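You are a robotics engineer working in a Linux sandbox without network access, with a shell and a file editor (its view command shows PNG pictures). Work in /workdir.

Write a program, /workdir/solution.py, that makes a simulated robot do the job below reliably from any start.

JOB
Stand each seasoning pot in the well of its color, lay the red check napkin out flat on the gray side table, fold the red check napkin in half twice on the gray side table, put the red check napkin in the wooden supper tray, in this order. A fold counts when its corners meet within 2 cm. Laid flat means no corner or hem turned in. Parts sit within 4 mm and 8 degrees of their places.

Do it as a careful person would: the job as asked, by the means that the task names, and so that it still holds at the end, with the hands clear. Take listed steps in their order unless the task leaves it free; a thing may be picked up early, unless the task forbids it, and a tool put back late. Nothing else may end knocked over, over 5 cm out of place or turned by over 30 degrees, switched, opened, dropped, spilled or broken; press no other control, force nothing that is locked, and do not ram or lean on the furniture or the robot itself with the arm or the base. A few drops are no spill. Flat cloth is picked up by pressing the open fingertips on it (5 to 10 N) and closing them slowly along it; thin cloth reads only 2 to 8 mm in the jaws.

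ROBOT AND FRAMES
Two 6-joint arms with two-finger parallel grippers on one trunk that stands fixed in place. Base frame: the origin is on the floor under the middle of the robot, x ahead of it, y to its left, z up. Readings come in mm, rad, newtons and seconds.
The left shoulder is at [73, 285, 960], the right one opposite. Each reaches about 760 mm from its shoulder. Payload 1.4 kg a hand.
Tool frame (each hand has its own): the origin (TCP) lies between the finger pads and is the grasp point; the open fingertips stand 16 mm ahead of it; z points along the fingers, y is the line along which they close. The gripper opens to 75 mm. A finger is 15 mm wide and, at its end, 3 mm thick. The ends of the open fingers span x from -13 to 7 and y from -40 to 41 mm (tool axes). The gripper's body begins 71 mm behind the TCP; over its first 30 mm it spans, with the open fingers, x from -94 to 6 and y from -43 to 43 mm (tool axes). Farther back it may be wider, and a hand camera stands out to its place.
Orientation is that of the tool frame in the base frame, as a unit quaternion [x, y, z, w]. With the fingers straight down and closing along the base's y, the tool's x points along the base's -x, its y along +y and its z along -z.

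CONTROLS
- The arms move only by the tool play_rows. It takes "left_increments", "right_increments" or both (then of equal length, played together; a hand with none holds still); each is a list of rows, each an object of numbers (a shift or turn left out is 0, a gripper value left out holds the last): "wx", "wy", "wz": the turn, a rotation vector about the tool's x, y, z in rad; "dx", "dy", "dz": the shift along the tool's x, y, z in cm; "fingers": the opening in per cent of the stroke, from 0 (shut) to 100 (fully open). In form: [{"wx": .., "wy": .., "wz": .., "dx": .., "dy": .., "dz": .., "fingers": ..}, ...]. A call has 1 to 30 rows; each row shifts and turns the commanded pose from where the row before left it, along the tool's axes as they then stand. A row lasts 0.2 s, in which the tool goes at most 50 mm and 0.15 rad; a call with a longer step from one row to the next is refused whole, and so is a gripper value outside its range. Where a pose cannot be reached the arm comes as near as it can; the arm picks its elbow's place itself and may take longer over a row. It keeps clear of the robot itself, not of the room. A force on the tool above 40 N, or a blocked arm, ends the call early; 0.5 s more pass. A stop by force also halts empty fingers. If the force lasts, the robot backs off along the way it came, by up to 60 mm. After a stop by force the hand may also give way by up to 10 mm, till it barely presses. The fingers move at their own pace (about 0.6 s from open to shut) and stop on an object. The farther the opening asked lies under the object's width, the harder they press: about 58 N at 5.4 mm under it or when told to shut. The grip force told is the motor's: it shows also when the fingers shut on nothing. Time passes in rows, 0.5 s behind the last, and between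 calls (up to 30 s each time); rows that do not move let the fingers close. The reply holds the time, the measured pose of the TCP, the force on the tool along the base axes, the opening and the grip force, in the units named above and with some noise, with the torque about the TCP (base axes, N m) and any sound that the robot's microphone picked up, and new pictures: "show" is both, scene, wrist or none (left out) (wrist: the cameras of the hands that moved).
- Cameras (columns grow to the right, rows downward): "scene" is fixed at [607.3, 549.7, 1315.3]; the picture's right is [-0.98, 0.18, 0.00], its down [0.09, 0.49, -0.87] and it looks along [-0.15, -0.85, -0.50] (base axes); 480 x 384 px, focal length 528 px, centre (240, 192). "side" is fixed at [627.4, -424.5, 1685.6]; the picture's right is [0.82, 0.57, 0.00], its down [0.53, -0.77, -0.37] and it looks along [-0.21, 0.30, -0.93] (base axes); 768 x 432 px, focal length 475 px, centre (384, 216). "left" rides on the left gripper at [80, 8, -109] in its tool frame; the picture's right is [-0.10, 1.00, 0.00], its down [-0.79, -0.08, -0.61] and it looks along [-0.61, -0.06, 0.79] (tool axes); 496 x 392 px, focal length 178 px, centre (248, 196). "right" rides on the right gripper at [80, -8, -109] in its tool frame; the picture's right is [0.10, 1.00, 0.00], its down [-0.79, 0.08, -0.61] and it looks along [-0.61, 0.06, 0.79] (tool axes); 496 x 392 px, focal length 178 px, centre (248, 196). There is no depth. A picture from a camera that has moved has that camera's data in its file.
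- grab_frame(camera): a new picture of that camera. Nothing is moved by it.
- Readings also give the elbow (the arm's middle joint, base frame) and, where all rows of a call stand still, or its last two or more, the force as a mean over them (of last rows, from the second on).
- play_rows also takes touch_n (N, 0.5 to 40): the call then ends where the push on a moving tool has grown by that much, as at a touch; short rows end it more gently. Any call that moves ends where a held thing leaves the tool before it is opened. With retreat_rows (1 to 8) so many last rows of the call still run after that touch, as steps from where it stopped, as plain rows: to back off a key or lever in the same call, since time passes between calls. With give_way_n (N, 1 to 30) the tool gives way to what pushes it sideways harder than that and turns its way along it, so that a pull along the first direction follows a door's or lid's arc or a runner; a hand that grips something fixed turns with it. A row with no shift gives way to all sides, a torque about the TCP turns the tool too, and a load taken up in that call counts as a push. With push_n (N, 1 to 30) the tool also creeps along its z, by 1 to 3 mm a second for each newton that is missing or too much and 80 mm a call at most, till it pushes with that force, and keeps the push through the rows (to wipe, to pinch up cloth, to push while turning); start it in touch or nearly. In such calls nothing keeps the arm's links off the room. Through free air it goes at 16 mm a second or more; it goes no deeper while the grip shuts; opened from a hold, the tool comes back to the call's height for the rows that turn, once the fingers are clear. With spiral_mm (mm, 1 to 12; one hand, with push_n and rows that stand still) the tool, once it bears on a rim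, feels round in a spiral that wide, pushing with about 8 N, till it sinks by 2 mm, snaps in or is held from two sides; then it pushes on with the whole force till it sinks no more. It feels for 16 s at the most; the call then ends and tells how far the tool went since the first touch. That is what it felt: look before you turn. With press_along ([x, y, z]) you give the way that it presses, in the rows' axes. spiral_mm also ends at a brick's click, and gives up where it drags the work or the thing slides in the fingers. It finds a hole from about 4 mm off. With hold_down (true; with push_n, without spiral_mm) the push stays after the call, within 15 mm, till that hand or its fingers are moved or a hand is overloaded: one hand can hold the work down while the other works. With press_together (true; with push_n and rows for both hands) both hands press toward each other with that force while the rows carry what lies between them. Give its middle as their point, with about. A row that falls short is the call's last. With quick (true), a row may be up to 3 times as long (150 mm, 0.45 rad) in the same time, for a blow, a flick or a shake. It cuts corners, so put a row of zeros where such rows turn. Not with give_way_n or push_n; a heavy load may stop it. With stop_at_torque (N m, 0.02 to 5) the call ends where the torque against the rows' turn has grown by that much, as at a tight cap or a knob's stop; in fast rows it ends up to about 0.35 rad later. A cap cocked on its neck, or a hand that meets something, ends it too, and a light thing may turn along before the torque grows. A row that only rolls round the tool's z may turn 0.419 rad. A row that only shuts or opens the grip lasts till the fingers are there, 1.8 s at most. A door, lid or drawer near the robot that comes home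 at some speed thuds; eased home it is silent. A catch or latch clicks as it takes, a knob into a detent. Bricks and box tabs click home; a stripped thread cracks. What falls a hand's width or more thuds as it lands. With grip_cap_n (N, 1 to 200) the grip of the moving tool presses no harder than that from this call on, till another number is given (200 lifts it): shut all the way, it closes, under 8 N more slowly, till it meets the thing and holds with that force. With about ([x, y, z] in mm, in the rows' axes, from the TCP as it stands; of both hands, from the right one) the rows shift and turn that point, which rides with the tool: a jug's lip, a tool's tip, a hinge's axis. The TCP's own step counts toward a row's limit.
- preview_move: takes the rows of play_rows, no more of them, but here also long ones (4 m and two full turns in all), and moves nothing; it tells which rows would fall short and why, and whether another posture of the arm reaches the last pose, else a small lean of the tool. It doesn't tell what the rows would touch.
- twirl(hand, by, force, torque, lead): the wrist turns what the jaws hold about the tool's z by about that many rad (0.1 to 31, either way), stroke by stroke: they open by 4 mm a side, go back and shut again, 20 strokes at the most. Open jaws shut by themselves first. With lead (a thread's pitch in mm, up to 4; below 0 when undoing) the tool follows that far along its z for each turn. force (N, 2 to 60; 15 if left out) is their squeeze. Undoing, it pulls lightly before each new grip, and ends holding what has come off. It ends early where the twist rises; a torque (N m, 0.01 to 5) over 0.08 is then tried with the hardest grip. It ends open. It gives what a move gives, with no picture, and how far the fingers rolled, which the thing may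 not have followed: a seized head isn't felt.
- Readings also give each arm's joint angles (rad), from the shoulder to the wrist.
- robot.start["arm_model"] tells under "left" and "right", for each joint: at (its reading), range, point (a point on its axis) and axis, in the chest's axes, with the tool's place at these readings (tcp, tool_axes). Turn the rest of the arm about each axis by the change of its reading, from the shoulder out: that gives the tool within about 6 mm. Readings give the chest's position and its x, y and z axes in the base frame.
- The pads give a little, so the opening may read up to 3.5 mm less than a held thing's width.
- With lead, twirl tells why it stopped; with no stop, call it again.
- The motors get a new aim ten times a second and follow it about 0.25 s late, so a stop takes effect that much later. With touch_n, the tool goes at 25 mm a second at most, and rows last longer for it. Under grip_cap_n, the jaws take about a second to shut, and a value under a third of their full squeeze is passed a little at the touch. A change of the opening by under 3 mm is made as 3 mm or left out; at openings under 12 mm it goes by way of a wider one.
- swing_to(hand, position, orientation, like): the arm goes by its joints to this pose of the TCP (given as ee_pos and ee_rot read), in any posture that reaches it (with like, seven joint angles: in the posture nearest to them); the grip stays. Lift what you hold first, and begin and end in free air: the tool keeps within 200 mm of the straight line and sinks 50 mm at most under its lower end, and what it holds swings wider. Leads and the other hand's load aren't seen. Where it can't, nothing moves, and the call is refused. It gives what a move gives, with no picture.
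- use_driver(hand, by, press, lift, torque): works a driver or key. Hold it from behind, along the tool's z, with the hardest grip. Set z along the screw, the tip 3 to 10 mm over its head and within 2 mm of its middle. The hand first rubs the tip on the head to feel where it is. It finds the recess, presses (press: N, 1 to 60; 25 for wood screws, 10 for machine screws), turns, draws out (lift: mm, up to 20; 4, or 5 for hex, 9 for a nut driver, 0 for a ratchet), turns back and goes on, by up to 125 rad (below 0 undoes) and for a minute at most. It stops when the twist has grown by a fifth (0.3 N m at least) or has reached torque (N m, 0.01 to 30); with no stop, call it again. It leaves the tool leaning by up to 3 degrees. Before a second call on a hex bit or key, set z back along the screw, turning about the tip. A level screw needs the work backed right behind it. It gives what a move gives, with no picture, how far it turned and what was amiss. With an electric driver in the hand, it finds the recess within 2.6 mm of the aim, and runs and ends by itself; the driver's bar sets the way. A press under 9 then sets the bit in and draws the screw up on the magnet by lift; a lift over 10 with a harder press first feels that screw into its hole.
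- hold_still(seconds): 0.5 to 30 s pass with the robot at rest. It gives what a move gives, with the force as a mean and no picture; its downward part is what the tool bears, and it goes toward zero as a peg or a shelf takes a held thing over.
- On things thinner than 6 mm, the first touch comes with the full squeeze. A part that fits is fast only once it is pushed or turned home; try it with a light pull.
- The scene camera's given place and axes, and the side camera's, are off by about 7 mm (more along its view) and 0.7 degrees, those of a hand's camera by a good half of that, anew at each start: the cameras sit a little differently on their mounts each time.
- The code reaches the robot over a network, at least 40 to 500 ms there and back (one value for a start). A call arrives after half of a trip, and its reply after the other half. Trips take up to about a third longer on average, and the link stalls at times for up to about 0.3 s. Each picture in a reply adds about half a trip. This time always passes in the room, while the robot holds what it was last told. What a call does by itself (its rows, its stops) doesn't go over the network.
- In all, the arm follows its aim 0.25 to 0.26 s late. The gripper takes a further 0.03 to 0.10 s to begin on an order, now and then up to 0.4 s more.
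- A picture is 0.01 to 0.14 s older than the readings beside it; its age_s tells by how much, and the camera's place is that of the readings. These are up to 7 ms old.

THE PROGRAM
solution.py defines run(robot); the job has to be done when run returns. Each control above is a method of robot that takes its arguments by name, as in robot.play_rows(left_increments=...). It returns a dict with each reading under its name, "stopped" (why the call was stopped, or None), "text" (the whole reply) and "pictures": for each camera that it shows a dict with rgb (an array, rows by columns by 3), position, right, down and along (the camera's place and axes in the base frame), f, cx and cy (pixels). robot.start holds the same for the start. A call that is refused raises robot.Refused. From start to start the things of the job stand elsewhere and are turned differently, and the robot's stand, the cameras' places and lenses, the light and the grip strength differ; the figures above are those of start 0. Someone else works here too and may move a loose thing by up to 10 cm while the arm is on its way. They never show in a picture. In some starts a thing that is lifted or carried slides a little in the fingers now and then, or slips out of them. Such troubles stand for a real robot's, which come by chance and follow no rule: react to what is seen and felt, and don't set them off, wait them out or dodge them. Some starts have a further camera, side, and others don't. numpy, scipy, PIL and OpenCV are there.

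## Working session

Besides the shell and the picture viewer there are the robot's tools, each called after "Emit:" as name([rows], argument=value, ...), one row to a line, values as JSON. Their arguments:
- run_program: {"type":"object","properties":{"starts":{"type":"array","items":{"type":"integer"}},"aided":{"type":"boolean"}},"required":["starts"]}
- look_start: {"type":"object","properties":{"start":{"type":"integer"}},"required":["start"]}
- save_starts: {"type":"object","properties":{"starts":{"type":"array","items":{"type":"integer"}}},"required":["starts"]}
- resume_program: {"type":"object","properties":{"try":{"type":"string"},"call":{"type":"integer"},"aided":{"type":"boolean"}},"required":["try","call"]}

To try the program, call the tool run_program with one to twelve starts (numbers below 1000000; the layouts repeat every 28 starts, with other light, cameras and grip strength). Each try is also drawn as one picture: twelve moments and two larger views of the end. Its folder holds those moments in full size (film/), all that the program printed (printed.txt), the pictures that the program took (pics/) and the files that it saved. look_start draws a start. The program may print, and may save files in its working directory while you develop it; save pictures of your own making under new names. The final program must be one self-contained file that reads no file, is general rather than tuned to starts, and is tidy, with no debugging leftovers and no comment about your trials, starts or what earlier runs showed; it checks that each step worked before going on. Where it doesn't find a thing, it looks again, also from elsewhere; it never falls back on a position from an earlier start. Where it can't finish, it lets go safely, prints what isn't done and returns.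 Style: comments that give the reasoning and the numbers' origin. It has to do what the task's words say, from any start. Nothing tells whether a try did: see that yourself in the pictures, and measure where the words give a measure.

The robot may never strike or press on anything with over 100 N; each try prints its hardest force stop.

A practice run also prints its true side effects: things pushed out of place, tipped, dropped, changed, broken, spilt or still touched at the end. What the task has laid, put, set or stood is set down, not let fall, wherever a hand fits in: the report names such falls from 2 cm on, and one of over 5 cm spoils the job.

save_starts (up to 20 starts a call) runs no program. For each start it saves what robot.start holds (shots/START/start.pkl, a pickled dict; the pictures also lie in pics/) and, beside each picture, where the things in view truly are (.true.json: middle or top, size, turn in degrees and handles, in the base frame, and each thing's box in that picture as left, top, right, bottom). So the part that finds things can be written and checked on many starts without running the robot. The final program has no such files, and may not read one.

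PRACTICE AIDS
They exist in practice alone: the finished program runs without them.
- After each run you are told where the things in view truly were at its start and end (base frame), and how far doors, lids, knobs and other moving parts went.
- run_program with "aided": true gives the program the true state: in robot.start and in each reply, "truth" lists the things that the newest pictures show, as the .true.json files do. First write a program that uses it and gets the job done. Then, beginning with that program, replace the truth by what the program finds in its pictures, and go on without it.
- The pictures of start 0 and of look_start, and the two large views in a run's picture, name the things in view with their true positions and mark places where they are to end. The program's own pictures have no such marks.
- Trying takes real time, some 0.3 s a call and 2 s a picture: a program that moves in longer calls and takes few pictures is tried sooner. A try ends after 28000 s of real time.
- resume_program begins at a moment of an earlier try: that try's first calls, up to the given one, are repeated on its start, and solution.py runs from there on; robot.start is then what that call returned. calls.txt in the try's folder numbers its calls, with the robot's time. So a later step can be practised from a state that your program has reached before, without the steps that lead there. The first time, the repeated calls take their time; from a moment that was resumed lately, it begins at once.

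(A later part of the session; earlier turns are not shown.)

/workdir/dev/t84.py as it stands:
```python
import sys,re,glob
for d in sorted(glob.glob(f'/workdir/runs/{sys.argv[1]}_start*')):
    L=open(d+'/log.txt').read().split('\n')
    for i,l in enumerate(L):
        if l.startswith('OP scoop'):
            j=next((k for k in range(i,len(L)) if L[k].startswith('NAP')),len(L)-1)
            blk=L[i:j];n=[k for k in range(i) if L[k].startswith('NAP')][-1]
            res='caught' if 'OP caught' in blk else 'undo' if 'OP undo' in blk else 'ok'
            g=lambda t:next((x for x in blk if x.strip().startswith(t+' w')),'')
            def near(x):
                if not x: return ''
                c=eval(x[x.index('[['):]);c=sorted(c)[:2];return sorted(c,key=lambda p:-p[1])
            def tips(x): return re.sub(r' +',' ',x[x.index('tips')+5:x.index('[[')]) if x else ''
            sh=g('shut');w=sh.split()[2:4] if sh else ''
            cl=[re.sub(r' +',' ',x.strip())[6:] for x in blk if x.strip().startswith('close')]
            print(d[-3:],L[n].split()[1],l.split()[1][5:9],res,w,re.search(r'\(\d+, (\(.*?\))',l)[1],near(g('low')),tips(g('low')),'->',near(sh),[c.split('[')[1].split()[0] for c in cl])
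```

```bash
cd /workdir; cat dev/t88.py; python3 dev/t88.py 123; python3 dev/t88.py 124; python3 dev/t89.py 124; python3 dev/t84.py 124; grep -n "class Map" -A28 src/50_potsight.py
```

```text
import sys,re,glob,numpy as np
for run in sys.argv[1:]:
  for d in sorted(glob.glob(f'/workdir/runs/{run}_start*')):
    L=open(d+'/log.txt').read().split('\n');up=None;last=''
    for i,l in enumerate(L):
        if l.startswith('OP') : last=l.split()[1]
        if l.strip().startswith('apex w'):
            c=np.array(eval(l[l.index('[['):]));up=np.argsort(-c[:,2])[:2];wide=abs(c[up[0],1]-c[up[1],1])>150
            if wide: fold=1;up1=up
            else: fold=2
        if l.startswith('NAP') and up is not None and '[[' in l:
            c=np.array(eval(l[l.index('[['):l.index(']]')+2]),float)-[0,0,740];st=L[i+1].split()[1] if L[i+1].startswith('STATE') else 'bay'
            if st in('open','flat') and last!='scoopFolding': up=None;continue
            if fold==1:
                lo=[k for k in range(4) if k not in up]
                pairs=[(u,[k for k in lo if (k-u)%2][0]) for u in up]
                a=c[pairs[0][1]]-c[pairs[1][1]];a[2]=0;a/=np.linalg.norm(a)
                if a[1]-a[0]<0: a=-a;pairs=pairs[::-1]
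                o=np.array([a[1],-a[0],0]);pr=pairs
                print(d[-3:],l.split()[1],last[:7],'F1 L/R (out,left,zup,zlo)',[[int((c[u]-c[k])@o),int((c[u]-c[k])@a),int(c[u,2]),int(c[k,2])] for u,k in pairs],'len',int(np.linalg.norm(c[pairs[0][0]]-c[pairs[1][0]])),int(np.linalg.norm(c[pairs[0][1]]-c[pairs[1][1]])))
            else:
                order=[pr[1][1],pr[1][0],pr[0][0],pr[0][1]]
                D=np.linalg.norm(c[:,None]-c[None],axis=2).max();Dxy=np.linalg.norm(c[:,None,:2]-c[None,:,:2],axis=2).max()
                print(d[-3:],l.split()[1],last[:7],'   F2 bottom..top',[(c[k]-c[order[0]]*[1,1,0]).astype(int).tolist() for k in order],'max',int(D),'xy',int(Dxy),'mean',int(np.linalg.norm(c-c.mean(0),axis=1).max()))
143 op14 scoopSh F1 L/R (out,left,zup,zlo) [[0, -18, 7, 5], [-21, 3, 18, 1]] len 273 294
143 op15 turn F1 L/R (out,left,zup,zlo) [[-2, -16, 6, 6], [-21, 3, 17, 1]] len 275 294
143 op16 slide F1 L/R (out,left,zup,zlo) [[-2, 2, -13, -27], [-20, 4, 17, 1]] len 277 279
143 op17 slide F1 L/R (out,left,zup,zlo) [[-2, 2, -13, -27], [-20, 4, 17, 1]] len 272 274
143 op18 slide F1 L/R (out,left,zup,zlo) [[-2, 4, -14, -26], [-19, 3, 17, 1]] len 270 269
143 op19 slide F1 L/R (out,left,zup,zlo) [[-3, 4, -14, -26], [-20, 3, 17, 1]] len 271 270
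143 op20 slide F1 L/R (out,left,zup,zlo) [[-3, 5, -14, -25], [-20, 3, 17, 1]] len 271 269
143 op21 slide F1 L/R (out,left,zup,zlo) [[-3, 6, -16, -26], [-20, 3, 17, 1]] len 273 269
146 op13 scoopSh F1 L/R (out,left,zup,zlo) [[-13, -20, 12, 6], [-44, -1, 5, 3]] len 275 292
146 op14 turn F1 L/R (out,left,zup,zlo) [[-13, -21, 13, 5], [-44, -2, 7, 3]] len 275 291
146 op15 slide F1 L/R (out,left,zup,zlo) [[-15, -18, 11, 1], [-44, -3, 4, 3]] len 276 289
148 op12 scoopSh F1 L/R (out,left,zup,zlo) [[1, -15, 27, 4], [-24, -8, 1, 4]] len 285 290
148 op13 turn F1 L/R (out,left,zup,zlo) [[3, -14, 24, 5], [-26, -6, 1, 1]] len 278 284
148 op14 slide F1 L/R (out,left,zup,zlo) [[16, -5, -27, -38], [-26, -6, 1, 3]] len 275 273
148 op15 undo F1 L/R (out,left,zup,zlo) [[16, 0, -32, -44], [-26, -6, 1, 3]] len 269 262
148 op16 slide F1 L/R (out,left,zup,zlo) [[13, -2, -28, -38], [-25, -4, 1, 3]] len 271 268
148 op17 undo F1 L/R (out,left,zup,zlo) [[12, 0, -30, -41], [-26, -5, 1, 3]] len 271 264
153 op7 scoopFo F1 L/R (out,left,zup,zlo) [[4, -8, 3, 1], [-5, -9, 8, 1]] len 287 285
153 op8 turn F1 L/R (out,left,zup,zlo) [[3, -7, 2, 1], [-3, -8, 1, 1]] len 287 285
153 op9 slide F1 L/R (out,left,zup,zlo) [[2, 1, -6, -14], [0, -6, 1, 1]] len 291 282
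153 op10 undo F1 L/R (out,left,zup,zlo) [[2, -7, 3, 1], [1, -7, 1, 1]] len 291 291
153 op11 slide F1 L/R (out,left,zup,zlo) [[0, 4, -6, -14], [3, -6, 1, 1]] len 292 281
153 op12 undo F1 L/R (out,left,zup,zlo) [[0, -5, 3, 1], [2, -8, 1, 1]] len 293 290
153 op17 scoopFo F1 L/R (out,left,zup,zlo) [[7, -6, 6, 2], [15, -2, 1, 2]] len 280 284
153 op18 turn F1 L/R (out,left,zup,zlo) [[12, -8, 3, 1], [23, 0, 1, 1]] len 276 284
153 op19 slide F1 L/R (out,left,zup,zlo) [[18, -5, -1, -8], [25, 5, 1, 2]] len 280 291
153 op20 scoopFo    F2 bottom..top [[0, 0, 1], [0, 26, 1], [-10, 18, 4], [-12, 1, 11]] max 29 xy 27 mean 16
153 op21 spin    F2 bottom..top [[0, 0, 1], [-26, 9, 1], [-22, -4, 4], [-8, -11, 19]] max 32 xy 27 mean 16
153 op22 tray    F2 bottom..top [[0, 0, 8], [-29, 2, 7], [-15, -7, 10], [0, -19, 24]] max 39 xy 35 mean 20
153 bay tray    F2 bottom..top [[0, 0, 8], [-29, 2, 7], [-15, -7, 10], [0, -19, 24]] max 39 xy 35 mean 20
154 op11 scoopFo F1 L/R (out,left,zup,zlo) [[-5, -5, 10, 1], [-7, -8, 6, 8]] len 288 285
154 op12 turn F1 L/R (out,left,zup,zlo) [[-6, -5, 10, 1], [-7, -8, 7, 9]] len 290 287
154 op13 slide F1 L/R (out,left,zup,zlo) [[-4, -2, 4, -8], [-5, -6, 7, 9]] len 293 289
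154 op14 scoopFo    F2 bottom..top [[0, 0, 5], [9, -7, 4], [12, -10, 9], [11, -11, 14]] max 17 xy 15 mean 11
154 op15 spin    F2 bottom..top [[0, 0, 5], [7, 8, 4], [9, 11, 9], [9, 8, 14]] max 15 xy 14 mean 9
154 op16 tray    F2 bottom..top [[0, 0, 12], [5, 5, 12], [8, 3, 16], [-2, -14, 15]] max 20 xy 20 mean 13
154 bay tray    F2 bottom..top [[0, 0, 12], [5, 5, 12], [8, 3, 16], [-2, -14, 15]] max 20 xy 20 mean 13
155 op12 scoopFo F1 L/R (out,left,zup,zlo) [[-31, -53, 30, 1], [-58, 2, 11, 1]] len 240 294
156 op6 scoopFo F1 L/R (out,left,zup,zlo) [[10, -10, 5, 1], [-16, 6, 11, 1]] len 268 285
156 op7 turn F1 L/R (out,left,zup,zlo) [[9, -9, 5, 0], [-16, 8, 11, 1]] len 266 282
156 op8 slide F1 L/R (out,left,zup,zlo) [[8, -1, 1, -14], [-16, 9, 11, 1]] len 278 288
156 op9 scoopFo    F2 bottom..top [[0, 0, 1], [-8, -17, 10], [-2, 2, 16], [-2, -6, 22]] max 21 xy 19 mean 12
156 op10 spin    F2 bottom..top [[0, 0, 1], [11, -14, 10], [-4, 1, 16], [1, -4, 22]] max 22 xy 21 mean 13
156 op11 spin    F2 bottom..top [[0, 0, 1], [16, -6, 10], [-4, -3, 17], [3, -5, 22]] max 21 xy 20 mean 12
156 op12 tray    F2 bottom..top [[0, 0, 7], [16, -16, 9], [0, -2, 10], [-1, -19, 19]] max 22 xy 22 mean 14
156 bay tray    F2 bottom..top [[0, 0, 7], [16, -16, 9], [0, -2, 10], [-1, -19, 19]] max 22 xy 22 mean 14
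157 op10 scoopFo F1 L/R (out,left,zup,zlo) [[-7, -17, 2, 1], [0, -2, 1, 1]] len 270 285
157 op11 turn F1 L/R (out,left,zup,zlo) [[-7, -17, 2, 1], [0, -3, 1, 1]] len 266 281
157 op12 slide F1 L/R (out,left,zup,zlo) [[-6, -14, 0, -11], [0, -3, 1, 1]] len 275 286
157 op13 scoopFo    F2 bottom..top [[0, 0, 1], [2, 2, 1], [-7, -6, 13], [-81, -130, 17]] max 156 xy 155 mean 113
158 op20 scoopFo F1 L/R (out,left,zup,zlo) [[6, -19, 1, 5], [-19, -12, 3, 3]] len 281 287
158 op21 turn F1 L/R (out,left,zup,zlo) [[6, -17, 1, 5], [-19, -13, 2, 2]] len 284 287
158 op22 slide F1 L/R (out,left,zup,zlo) [[6, -15, 1, -5], [-19, -12, 2, 2]] len 288 290
158 op23 scoopFo    F2 bottom..top [[0, 0, 1], [16, -16, 1], [18, -19, 2], [14, -23, 4]] max 27 xy 26 mean 18
158 op24 spin    F2 bottom..top [[0, 0, 1], [21, 2, 1], [25, 2, 2], [17, -5, 5]] max 25 xy 25 mean 15
158 op25 spin    F2 bottom..top [[0, 0, 1], [17, 12, 1], [20, 13, 2], [16, 5, 5]] max 23 xy 23 mean 15
158 op26 tray    F2 bottom..top [[0, 0, 34], [10, -1, 37], [14, -4, 38], [14, -7, 25]] max 18 xy 15 mean 10
158 bay tray    F2 bottom..top [[0, 0, 34], [10, -1, 37], [14, -4, 38], [14, -7, 25]] max 18 xy 15 mean 10
159 op19 scoopFo F1 L/R (out,left,zup,zlo) [[-5, -9, 7, 1], [3, -7, 1, 1]] len 285 286
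159 op20 turn F1 L/R (out,left,zup,zlo) [[-5, -10, 7, 1], [4, -5, 1, 1]] len 288 292
159 op21 slide F1 L/R (out,left,zup,zlo) [[-6, -9, 7, -8], [4, -4, 1, 1]] len 284 290
159 op22 scoopFo    F2 bottom..top [[0, 0, 1], [-3, 10, 1], [10, -15, 4], [-8, -4, 6]] max 28 xy 28 mean 16
159 op23 spin    F2 bottom..top [[0, 0, 1], [-8, -8, 1], [7, 14, 4], [8, -7, 9]] max 26 xy 26 mean 15
159 op24 tray    F2 bottom..top [[0, 0, 7], [-8, 0, 7], [13, 2, 10], [-5, -23, 11]] max 30 xy 30 mean 18
159 bay tray    F2 bottom..top [[0, 0, 7], [-8, 0, 7], [13, 2, 10], [-5, -23, 11]] max 30 xy 30 mean 18
161 op7 scoopFo F1 L/R (out,left,zup,zlo) [[4, -8, 4, 1], [-1, 0, 7, 1]] len 281 290
161 op8 turn F1 L/R (out,left,zup,zlo) [[4, -7, 4, 1], [0, 2, 8, 1]] len 282 293
161 op9 slide F1 L/R (out,left,zup,zlo) [[3, 1, -7, -23], [0, 2, 7, 1]] len 285 286
161 op10 undo F1 L/R (out,left,zup,zlo) [[0, -6, 6, 4], [-1, 0, 6, 1]] len 278 284
161 op11 slide F1 L/R (out,left,zup,zlo) [[2, -2, -5, -14], [0, 2, 7, 1]] len 287 291
161 op12 scoopFo    F2 bottom..top [[0, 0, 1], [-1, -1, 4], [21, -22, 1], [9, -22, 6]] max 30 xy 30 mean 17
161 op13 spin    F2 bottom..top [[0, 0, 1], [1, 0, 4], [10, 29, 1], [15, 17, 6]] max 30 xy 30 mean 17
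161 op14 spin    F2 bottom..top [[0, 0, 1], [2, -1, 4], [30, 11, 1], [25, 0, 6]] max 31 xy 31 mean 18
161 op15 spin    F2 bottom..top [[0, 0, 1], [2, -1, 4], [33, 3, 1], [25, -6, 6]] max 33 xy 33 mean 18
161 op16 tray    F2 bottom..top [[0, 0, 13], [4, -3, 26], [137, -91, 7], [127, -103, 11]] max 164 xy 164 mean 83
161 bay tray    F2 bottom..top [[0, 0, 13], [4, -3, 26], [137, -91, 7], [127, -103, 11]] max 164 xy 164 mean 83
162 op8 scoopFo F1 L/R (out,left,zup,zlo) [[0, -17, 9, 7], [-4, 19, 1, 1]] len 253 291
153 F1 L bite [20,-13] z 12 | far est-true [3,-21] lower moved [-1,0] | tip-lower [-27,-20] | upper-tip [31,12] gap [5,-8,2]
153 F1 R bite [19,25] z -6 | far est-true [-2,20] lower moved [0,-1] | tip-lower [-33,13] | upper-tip [27,-24] gap [-5,-10,7]
153 F1 L bite [22,-23] z 2 | far est-true [-5,-20] lower moved [-1,-1] | tip-lower [-36,-18] | upper-tip [42,11] gap [7,-7,4]
153 F1 R bite [17,22] z -2 | far est-true [-4,21] lower moved [0,-3] | tip-lower [-34,17] | upper-tip [50,-22] gap [15,-3,-1]
153 F2   bite [[21,-9],[16,-29]] | far est-true [[0,-11],[2,-37]] lower moved [[-1,-1],[1,-1]] | tip-lower [[-33,-9],[-33,-34]] | upper-tip [[20,9],[22,26]] dx R-L -6
154 F1 L bite [18,-14] z 3 | far est-true [-5,-20] lower moved [1,1] | tip-lower [-34,-23] | upper-tip [31,16] gap [-5,-6,9]
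154 F1 R bite [14,27] z -8 | far est-true [-2,17] lower moved [4,-2] | tip-lower [-34,14] | upper-tip [30,-24] gap [-7,-9,-2]
154 F2   bite [[23,-24],[23,-20]] | far est-true [[13,-26],[3,-20]] lower moved [[4,2],[3,1]] | tip-lower [[-21,-30],[-31,-24]] | upper-tip [[35,21],[36,22]] dx R-L 3
155 F1 L bite [13,-9] z -6 | far est-true [2,-19] lower moved [-3,-1] | tip-lower [-27,-24] | upper-tip [-6,-31] gap [-30,-54,29]
155 F1 R bite [23,24] z 1 | far est-true [-1,22] lower moved [-1,-1] | tip-lower [-31,21] | upper-tip [-29,-21] gap [-59,1,10]
156 F1 L bite [24,-16] z 0 | far est-true [0,-17] lower moved [-2,2] | tip-lower [-26,-23] | upper-tip [37,13] gap [10,-11,4]
156 F1 R bite [6,18] z -11 | far est-true [-5,24] lower moved [0,-1] | tip-lower [-34,21] | upper-tip [18,-14] gap [-16,7,10]
156 F2   bite [[27,-8],[26,-18]] | far est-true [[13,-8],[4,-25]] lower moved [[2,0],[1,0]] | tip-lower [[-21,2],[-30,-15]] | upper-tip [[29,9],[29,17]] dx R-L 14
157 F1 L bite [19,-12] z 15 | far est-true [-2,-17] lower moved [-3,0] | tip-lower [-32,-18] | upper-tip [22,0] gap [-7,-18,1]
157 F1 R bite [21,22] z -7 | far est-true [0,25] lower moved [1,0] | tip-lower [-32,18] | upper-tip [32,-21] gap [0,-3,0]
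157 F2   bite [[14,-13],[-1,-7]] | far est-true [[1,-23],[3,-21]] lower moved [[-2,1],[-2,1]] | tip-lower [[-32,-14],[-30,-12]] | upper-tip [[-52,-118],[22,6]] dx R-L 13
158 F1 L bite [17,-17] z -2 | far est-true [-7,-24] lower moved [1,2] | tip-lower [-35,-22] | upper-tip [45,5] gap [7,-19,-4]
158 F1 R bite [17,25] z 1 | far est-true [-4,20] lower moved [1,-2] | tip-lower [-33,15] | upper-tip [15,-28] gap [-19,-13,0]
158 F2   bite [[23,-7],[17,-16]] | far est-true [[14,-43],[-2,-24]] lower moved [[2,1],[2,4]] | tip-lower [[-17,-31],[-33,-14]] | upper-tip [[34,10],[38,14]] dx R-L 10
159 F1 L bite [21,-16] z 4 | far est-true [0,-16] lower moved [-1,1] | tip-lower [-29,-16] | upper-tip [22,8] gap [-6,-9,6]
159 F1 R bite [20,25] z -2 | far est-true [0,19] lower moved [0,0] | tip-lower [-30,13] | upper-tip [33,-21] gap [3,-8,0]
159 F2   bite [[21,-18],[11,-12]] | far est-true [[1,-19],[-2,-9]] lower moved [[-1,0],[-1,0]] | tip-lower [[-32,-39],[-35,-29]] | upper-tip [[26,25],[44,14]] dx R-L 15
161 F1 L bite [22,-17] z -12 | far est-true [1,-21] lower moved [1,1] | tip-lower [-31,-26] | upper-tip [34,18] gap [4,-9,3]
161 F1 R bite [14,25] z -11 | far est-true [0,23] lower moved [0,-2] | tip-lower [-30,23] | upper-tip [28,-25] gap [-2,0,6]
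161 F2   bite [[25,-19],[22,-16]] | far est-true [[6,-20],[6,-22]] lower moved [[-1,1],[-1,0]] | tip-lower [[-28,-38],[-29,-40]] | upper-tip [[49,18],[37,18]] dx R-L 16
162 F1 L bite [19,-20] z -4 | far est-true [-6,-19] lower moved [1,1] | tip-lower [-35,-21] | upper-tip [36,4] gap [0,-18,2]
162 F1 R bite [18,22] z -1 | far est-true [-2,23] lower moved [1,0] | tip-lower [-31,20] | upper-tip [28,0] gap [-4,20,0]
152 op6 Hem undo ['0.0', '1.6'] (-28, 0) [[-275, 451, 5], [-266, 162, -11]] [-240.5 434.3 -9.8] [-240.1 187.8 -10.1]  -> [[-256, 426, 16], [-259, 165, 28]] ['-0.6', '-1.']
152 op11 Hem undo ['0.0', '1.6'] (-28, 0) [[-267, 445, 14], [-270, 159, -12]] [-237.1 436.2 -9.5] [-243.5 188.5 -10.5]  -> [[-245, 431, 13], [-264, 164, 30]] ['-0.4', '-0.7']
152 op15 Hem undo ['0.4', '1.6'] (-25, 0) [[-265, 454, 13], [-271, 164, -13]] [-235.8 443.8 -9. ] [-244.1 191.3 -8.2]  -> [[-251, 435, 15], [-264, 169, 31]] ['-0.5', '-0.5']
152 op18 Hem undo ['0.0', '1.6'] (-28, 0) [[-268, 463, 15], [-266, 178, -11]] [-241.3 455.2 -9.8] [-239.3 204.1 -10.1]  -> [[-248, 450, 29], [-258, 182, 29]] ['-0.6', '-0.7']
153 op6 Fold ok ['1.8', '1.5'] (-28, 0) [[-269, 451, 12], [-275, 165, -6]] [-235.5 438. -10. ] [-243.3 187.8 -9.1]  -> [[-256, 449, 27], [-263, 170, 31]] ['5.', '-0.5']
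153 op9 Fold caught  (-28, 0) [[-267, 410, -6], [-265, 408, -14]] [-249.7 391.4 34.1] [-242.7 288.7 -10.2]  ->  ['4.5', '-0.5']
153 op11 Fold caught  (-28, 0) [[-267, 411, -6], [-263, 410, -14]] [-248.6 392.1 31.8] [-242. 290.7 -9.3]  ->  ['3.4', '-1.5']
153 op16 Fold ok ['1.5', '1.8'] (-28, 0) [[-270, 459, 2], [-270, 167, -2]] [-235.1 438.1 -10.2] [-240.8 188.5 -9.8]  -> [[-257, 455, 29], [-261, 177, 33]] ['3.7', '-0.7']
153 op19 Fold ok ['2.4', '2.1'] (-28, 0) [[-263, 414, -1], [-268, 394, -8]] [-233.2 387.6 -9.8] [-241.2 290.3 -10.3]  -> [[-256, 414, 23], [-255, 388, 28]] ['5.5', '-1.3']
154 op7 Open ok ['1.6', '1.6'] (-28, 0) [[-273, 455, -6], [-262, 173, -11]] [-237.3 434.6 -10.1] [-239.6 191.8 -9.8]  -> [[-260, 447, 31], [-263, 175, 24]] ['1.8', '-1.']
154 op10 Fold ok ['1.9', '1.6'] (-28, 0) [[-269, 459, 3], [-266, 172, -8]] [-237.3 445.6 -9.7] [-240.9 198.2 -9.8]  -> [[-255, 456, 22], [-261, 175, 25]] ['2.4', '-1.5']
154 op13 Fold ok ['2.2', '1.9'] (-25, 0) [[-276, 413, -12], [-276, 409, 4]] [-238.5 390.2 -8.4] [-240.5 289.2 -8.2]  -> [[-264, 406, 37], [-262, 406, 37]] ['2.5', '-2.5']
155 op8 Open ok ['1.6', '1.9'] (-28, 0) [[-268, 459, -9], [-270, 162, -2]] [-239.9 439.6 -10.1] [-240.1 185.9 -9.8]  -> [[-259, 449, 30], [-262, 174, 32]] ['1.', '-1.']
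155 op11 Fold ok ['1.9', '1.9'] (-28, 0) [[-264, 449, -6], [-275, 167, 1]] [-236.8 440.9 -10.3] [-240. 189.8 -10.1]  -> [[-259, 432, 31], [-264, 173, 34]] ['1.7', '-0.5']
155 op13 Hem ok ['2.2', '1.9'] (-25, 0) [[-185, 406, 30], [-207, 167, 11]] [-243.3 388.4 -9.1] [-245.9 196. -8.2]  -> [[-199, 404, 29], [-205, 168, 10]] ['2.7', '0.']
155 op17 Hem ok ['2.2', '2.2'] (-28, 0) [[-253, 324, 1], [-251, 296, 1]] [-238.5 475.8 -9.7] [-232.9 223.7 -9.3]  -> [[-252, 323, 1], [-249, 296, 1]] ['4.5', '3.1']
156 op5 Fold ok ['1.7', '1.7'] (-36, 0) [[-275, 450, 0], [-259, 173, -11]] [-241.4 434.2 -6.5] [-242.7 190.5 -6. ]  -> [[-261, 448, 25], [-265, 177, 15]] ['2.4', '1.5']
156 op8 Fold ok ['2.4', '2.4'] (-36, 0) [[-275, 407, 1], [-276, 398, -14]] [-239.7 390.8 -4.9] [-238.9 288.6 -5.1]  -> [[-260, 405, 30], [-262, 393, 31]] ['4.6', '3.7']
157 op6 Open ok ['1.5', '1.8'] (-28, 0) [[-270, 455, -7], [-272, 167, 2]] [-241. 435.3 -10.4] [-242.1 189.7 -9.6]  -> [[-258, 450, 28], [-257, 172, 30]] ['-1.5', '-2.5']
157 op9 Fold ok ['2.0', '1.5'] (-28, 0) [[-274, 449, 15], [-277, 167, -7]] [-241.3 437.4 -10.5] [-243.2 187.7 -9.5]  -> [[-255, 428, 17], [-259, 171, 32]] ['-0.7', '-2.3']
157 op12 Fold ok ['1.8', '2.2'] (-25, 0) [[-273, 403, -11], [-258, 397, 0]] [-243.4 391.5 -8.8] [-241.8 287.4 -7.9]  -> [[-279, 401, -4], [-256, 395, 12]] ['-1.4', '-2.3']
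158 op8 Hem ok ['1.6', '1.6'] (-28, 0) [[-269, 433, 3], [-267, 196, 3]] [-236.5 448.7 -10.4] [-237.8 220.8 -10.7]  -> [[-244, 432, 18], [-255, 203, 28]] ['3.', '1.5']
158 op10 Open ok ['1.8', '1.8'] (-25, 0) [[-271, 480, -7], [-269, 193, -8]] [-237. 450.7 -9.1] [-236.8 216.5 -8.2]  -> [[-261, 462, 34], [-259, 200, 37]] ['2.5', '1.5']
158 op19 Fold ok ['1.8', '1.6'] (-28, 0) [[-269, 455, -2], [-263, 163, 1]] [-236.9 438.3 -9.4] [-232.7 188.2 -9.4]  -> [[-253, 447, 16], [-249, 166, 21]] ['2.7', '3.5']
158 op22 Fold ok ['2.1', '2.1'] (-28, 0) [[-266, 369, 1], [-272, 360, -15]] [-235.4 353.7 -10. ] [-236.5 252. -9.7]  -> [[-258, 360, 32], [-257, 356, 31]] ['3.5', '3.3']
159 op7 Fold undo ['0.0', '1.8'] (-28, 0) [[-263, 454, 13], [-270, 164, -4]] [-234.9 439.8 -10.7] [-236.6 188.6 -9.6]  -> [[-239, 442, 14], [-255, 168, 31]] ['5.5', '1.7']
159 op12 Fold undo ['0.0', '1.6'] (-28, 0) [[-266, 456, 11], [-268, 162, -2]] [-234.6 438.7 -10.2] [-235.4 185.2 -10. ]  -> [[-256, 445, 3], [-254, 167, 31]] ['4.3', '0.3']
159 op15 Fold undo ['0.0', '1.6'] (-28, 0) [[-267, 451, 7], [-270, 166, -3]] [-234.3 442.2 -9.7] [-236.2 189.2 -9.4]  -> [[-253, 451, 16], [-255, 173, 32]] ['6.2', '2.5']
159 op18 Fold ok ['1.6', '1.6'] (-28, 0) [[-268, 456, 4], [-271, 165, -2]] [-232.4 440.2 -10.1] [-237.3 188.1 -9.5]  -> [[-249, 443, 18], [-257, 172, 32]] ['5.', '2.3']
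159 op21 Fold ok ['2.3', '2.3'] (-28, 0) [[-268, 410, -8], [-258, 404, 7]] [-233.2 393. -10.2] [-236.2 286.7 -10.6]  -> [[-252, 406, 26], [-256, 392, 33]] ['6.5', '1.5']
161 op6 Fold ok ['1.5', '1.9'] (-28, 0) [[-273, 446, -12], [-269, 167, -11]] [-238.4 429.5 -9. ] [-240.5 191.3 -10.6]  -> [[-260, 443, 31], [-268, 172, 27]] ['-0.3', '-2.3']
161 op9 Fold caught  (-28, 0) [[-278, 446, -7], [-275, 443, -24]] [-242.1 426.4 -10.2] [-249.9 326. 33.9]  ->  ['1.6', '-0.5']
161 op11 Fold ok ['3.0', '2.2'] (-28, 0) [[-279, 444, -5], [-276, 441, -20]] [-242.4 426.8 -10.2] [-236.8 323.6 -9.4]  -> [[-255, 440, 16], [-266, 439, 40]] ['1.4', '-0.5']
162 op4 Open ok ['2.0', '1.6'] (-28, 0) [[-269, 459, -1], [-270, 173, -8]] [-231.9 440. -9.8] [-237.7 194.7 -10.1]  -> [[-258, 443, 35], [-257, 177, 30]] ['4.3', '2.5']
162 op7 Fold ok ['1.6', '1.6'] (-28, 0) [[-270, 461, -4], [-269, 168, -1]] [-237.4 442.7 -9.7] [-237.5 189.7 -10. ]  -> [[-258, 448, 27], [-249, 199, 16]] ['3.7', '1.5']
162 op9 Hem ok ['2.0', '9.4'] (-25, 0) [[-147, 182, 1], [-144, 162, 1]] [-237.6 442.8 -9.5] [-243.2 185.1 -8.7]  -> [[-147, 182, 1], [-144, 162, 1]] ['4.5', '2.5']
10:class Map:
11-    """A picture laid out on a level plane: brightness and chroma (as logs) on a grid in x and y."""
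12-
13-    def __init__(self, view, low, high, z, step):
14-        self.low, self.step, self.view, self.z = np.array(low[:2], float), step, view, z
15-        self.xy = np.stack(np.meshgrid(np.arange(low[0], high[0], step), np.arange(low[1], high[1], step),
16-                                       indexing="ij"), -1)
17-        uv = view.project(np.concatenate([self.xy, np.full(self.xy.shape[:2] + (1,), z)], -1))
18-        self.rgb = sample(view.image, uv)
19-        self.seen = (sample(view.free, uv) > 0.99).astype(np.float32)
20-        gray = np.median(view.image[view.free > 0].mean(1))
21-        self.features = np.dstack([np.log(np.maximum(self.rgb.mean(2), 1) / gray), *chroma(self.rgb)])
22-
23-    def read(self, layer, xy):
24-        return sample(layer, ((xy - self.low) / self.step + 0.5)[..., ::-1])
25-
26-    def mean(self, layer, radius):
27-        n = 2 * int(radius / self.step) + 1
28-        disc = cv2.getStructuringElement(cv2.MORPH_ELLIPSE, (n, n)).astype(np.float32)
29-        return cv2.filter2D(layer, -1, disc / disc.sum())
30-
31-    def lean(self, xy):
32-        """How far the line of sight to these points goes sideways for each mm that it rises."""
33-        return (self.view.camera[0][:2] - xy) / (self.view.camera[0][2] - self.z)
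34-
35-    def open_sides(self, xy, out):
36-        """Which directions from a cap at xy show the background; the others show the pot's body."""
37-        lean = self.lean(xy)
38-        return (lean @ out.T < 0.08 + 0.25 * np.linalg.norm(lean, axis=-1, keepdims=True)).astype(np.float32)
```

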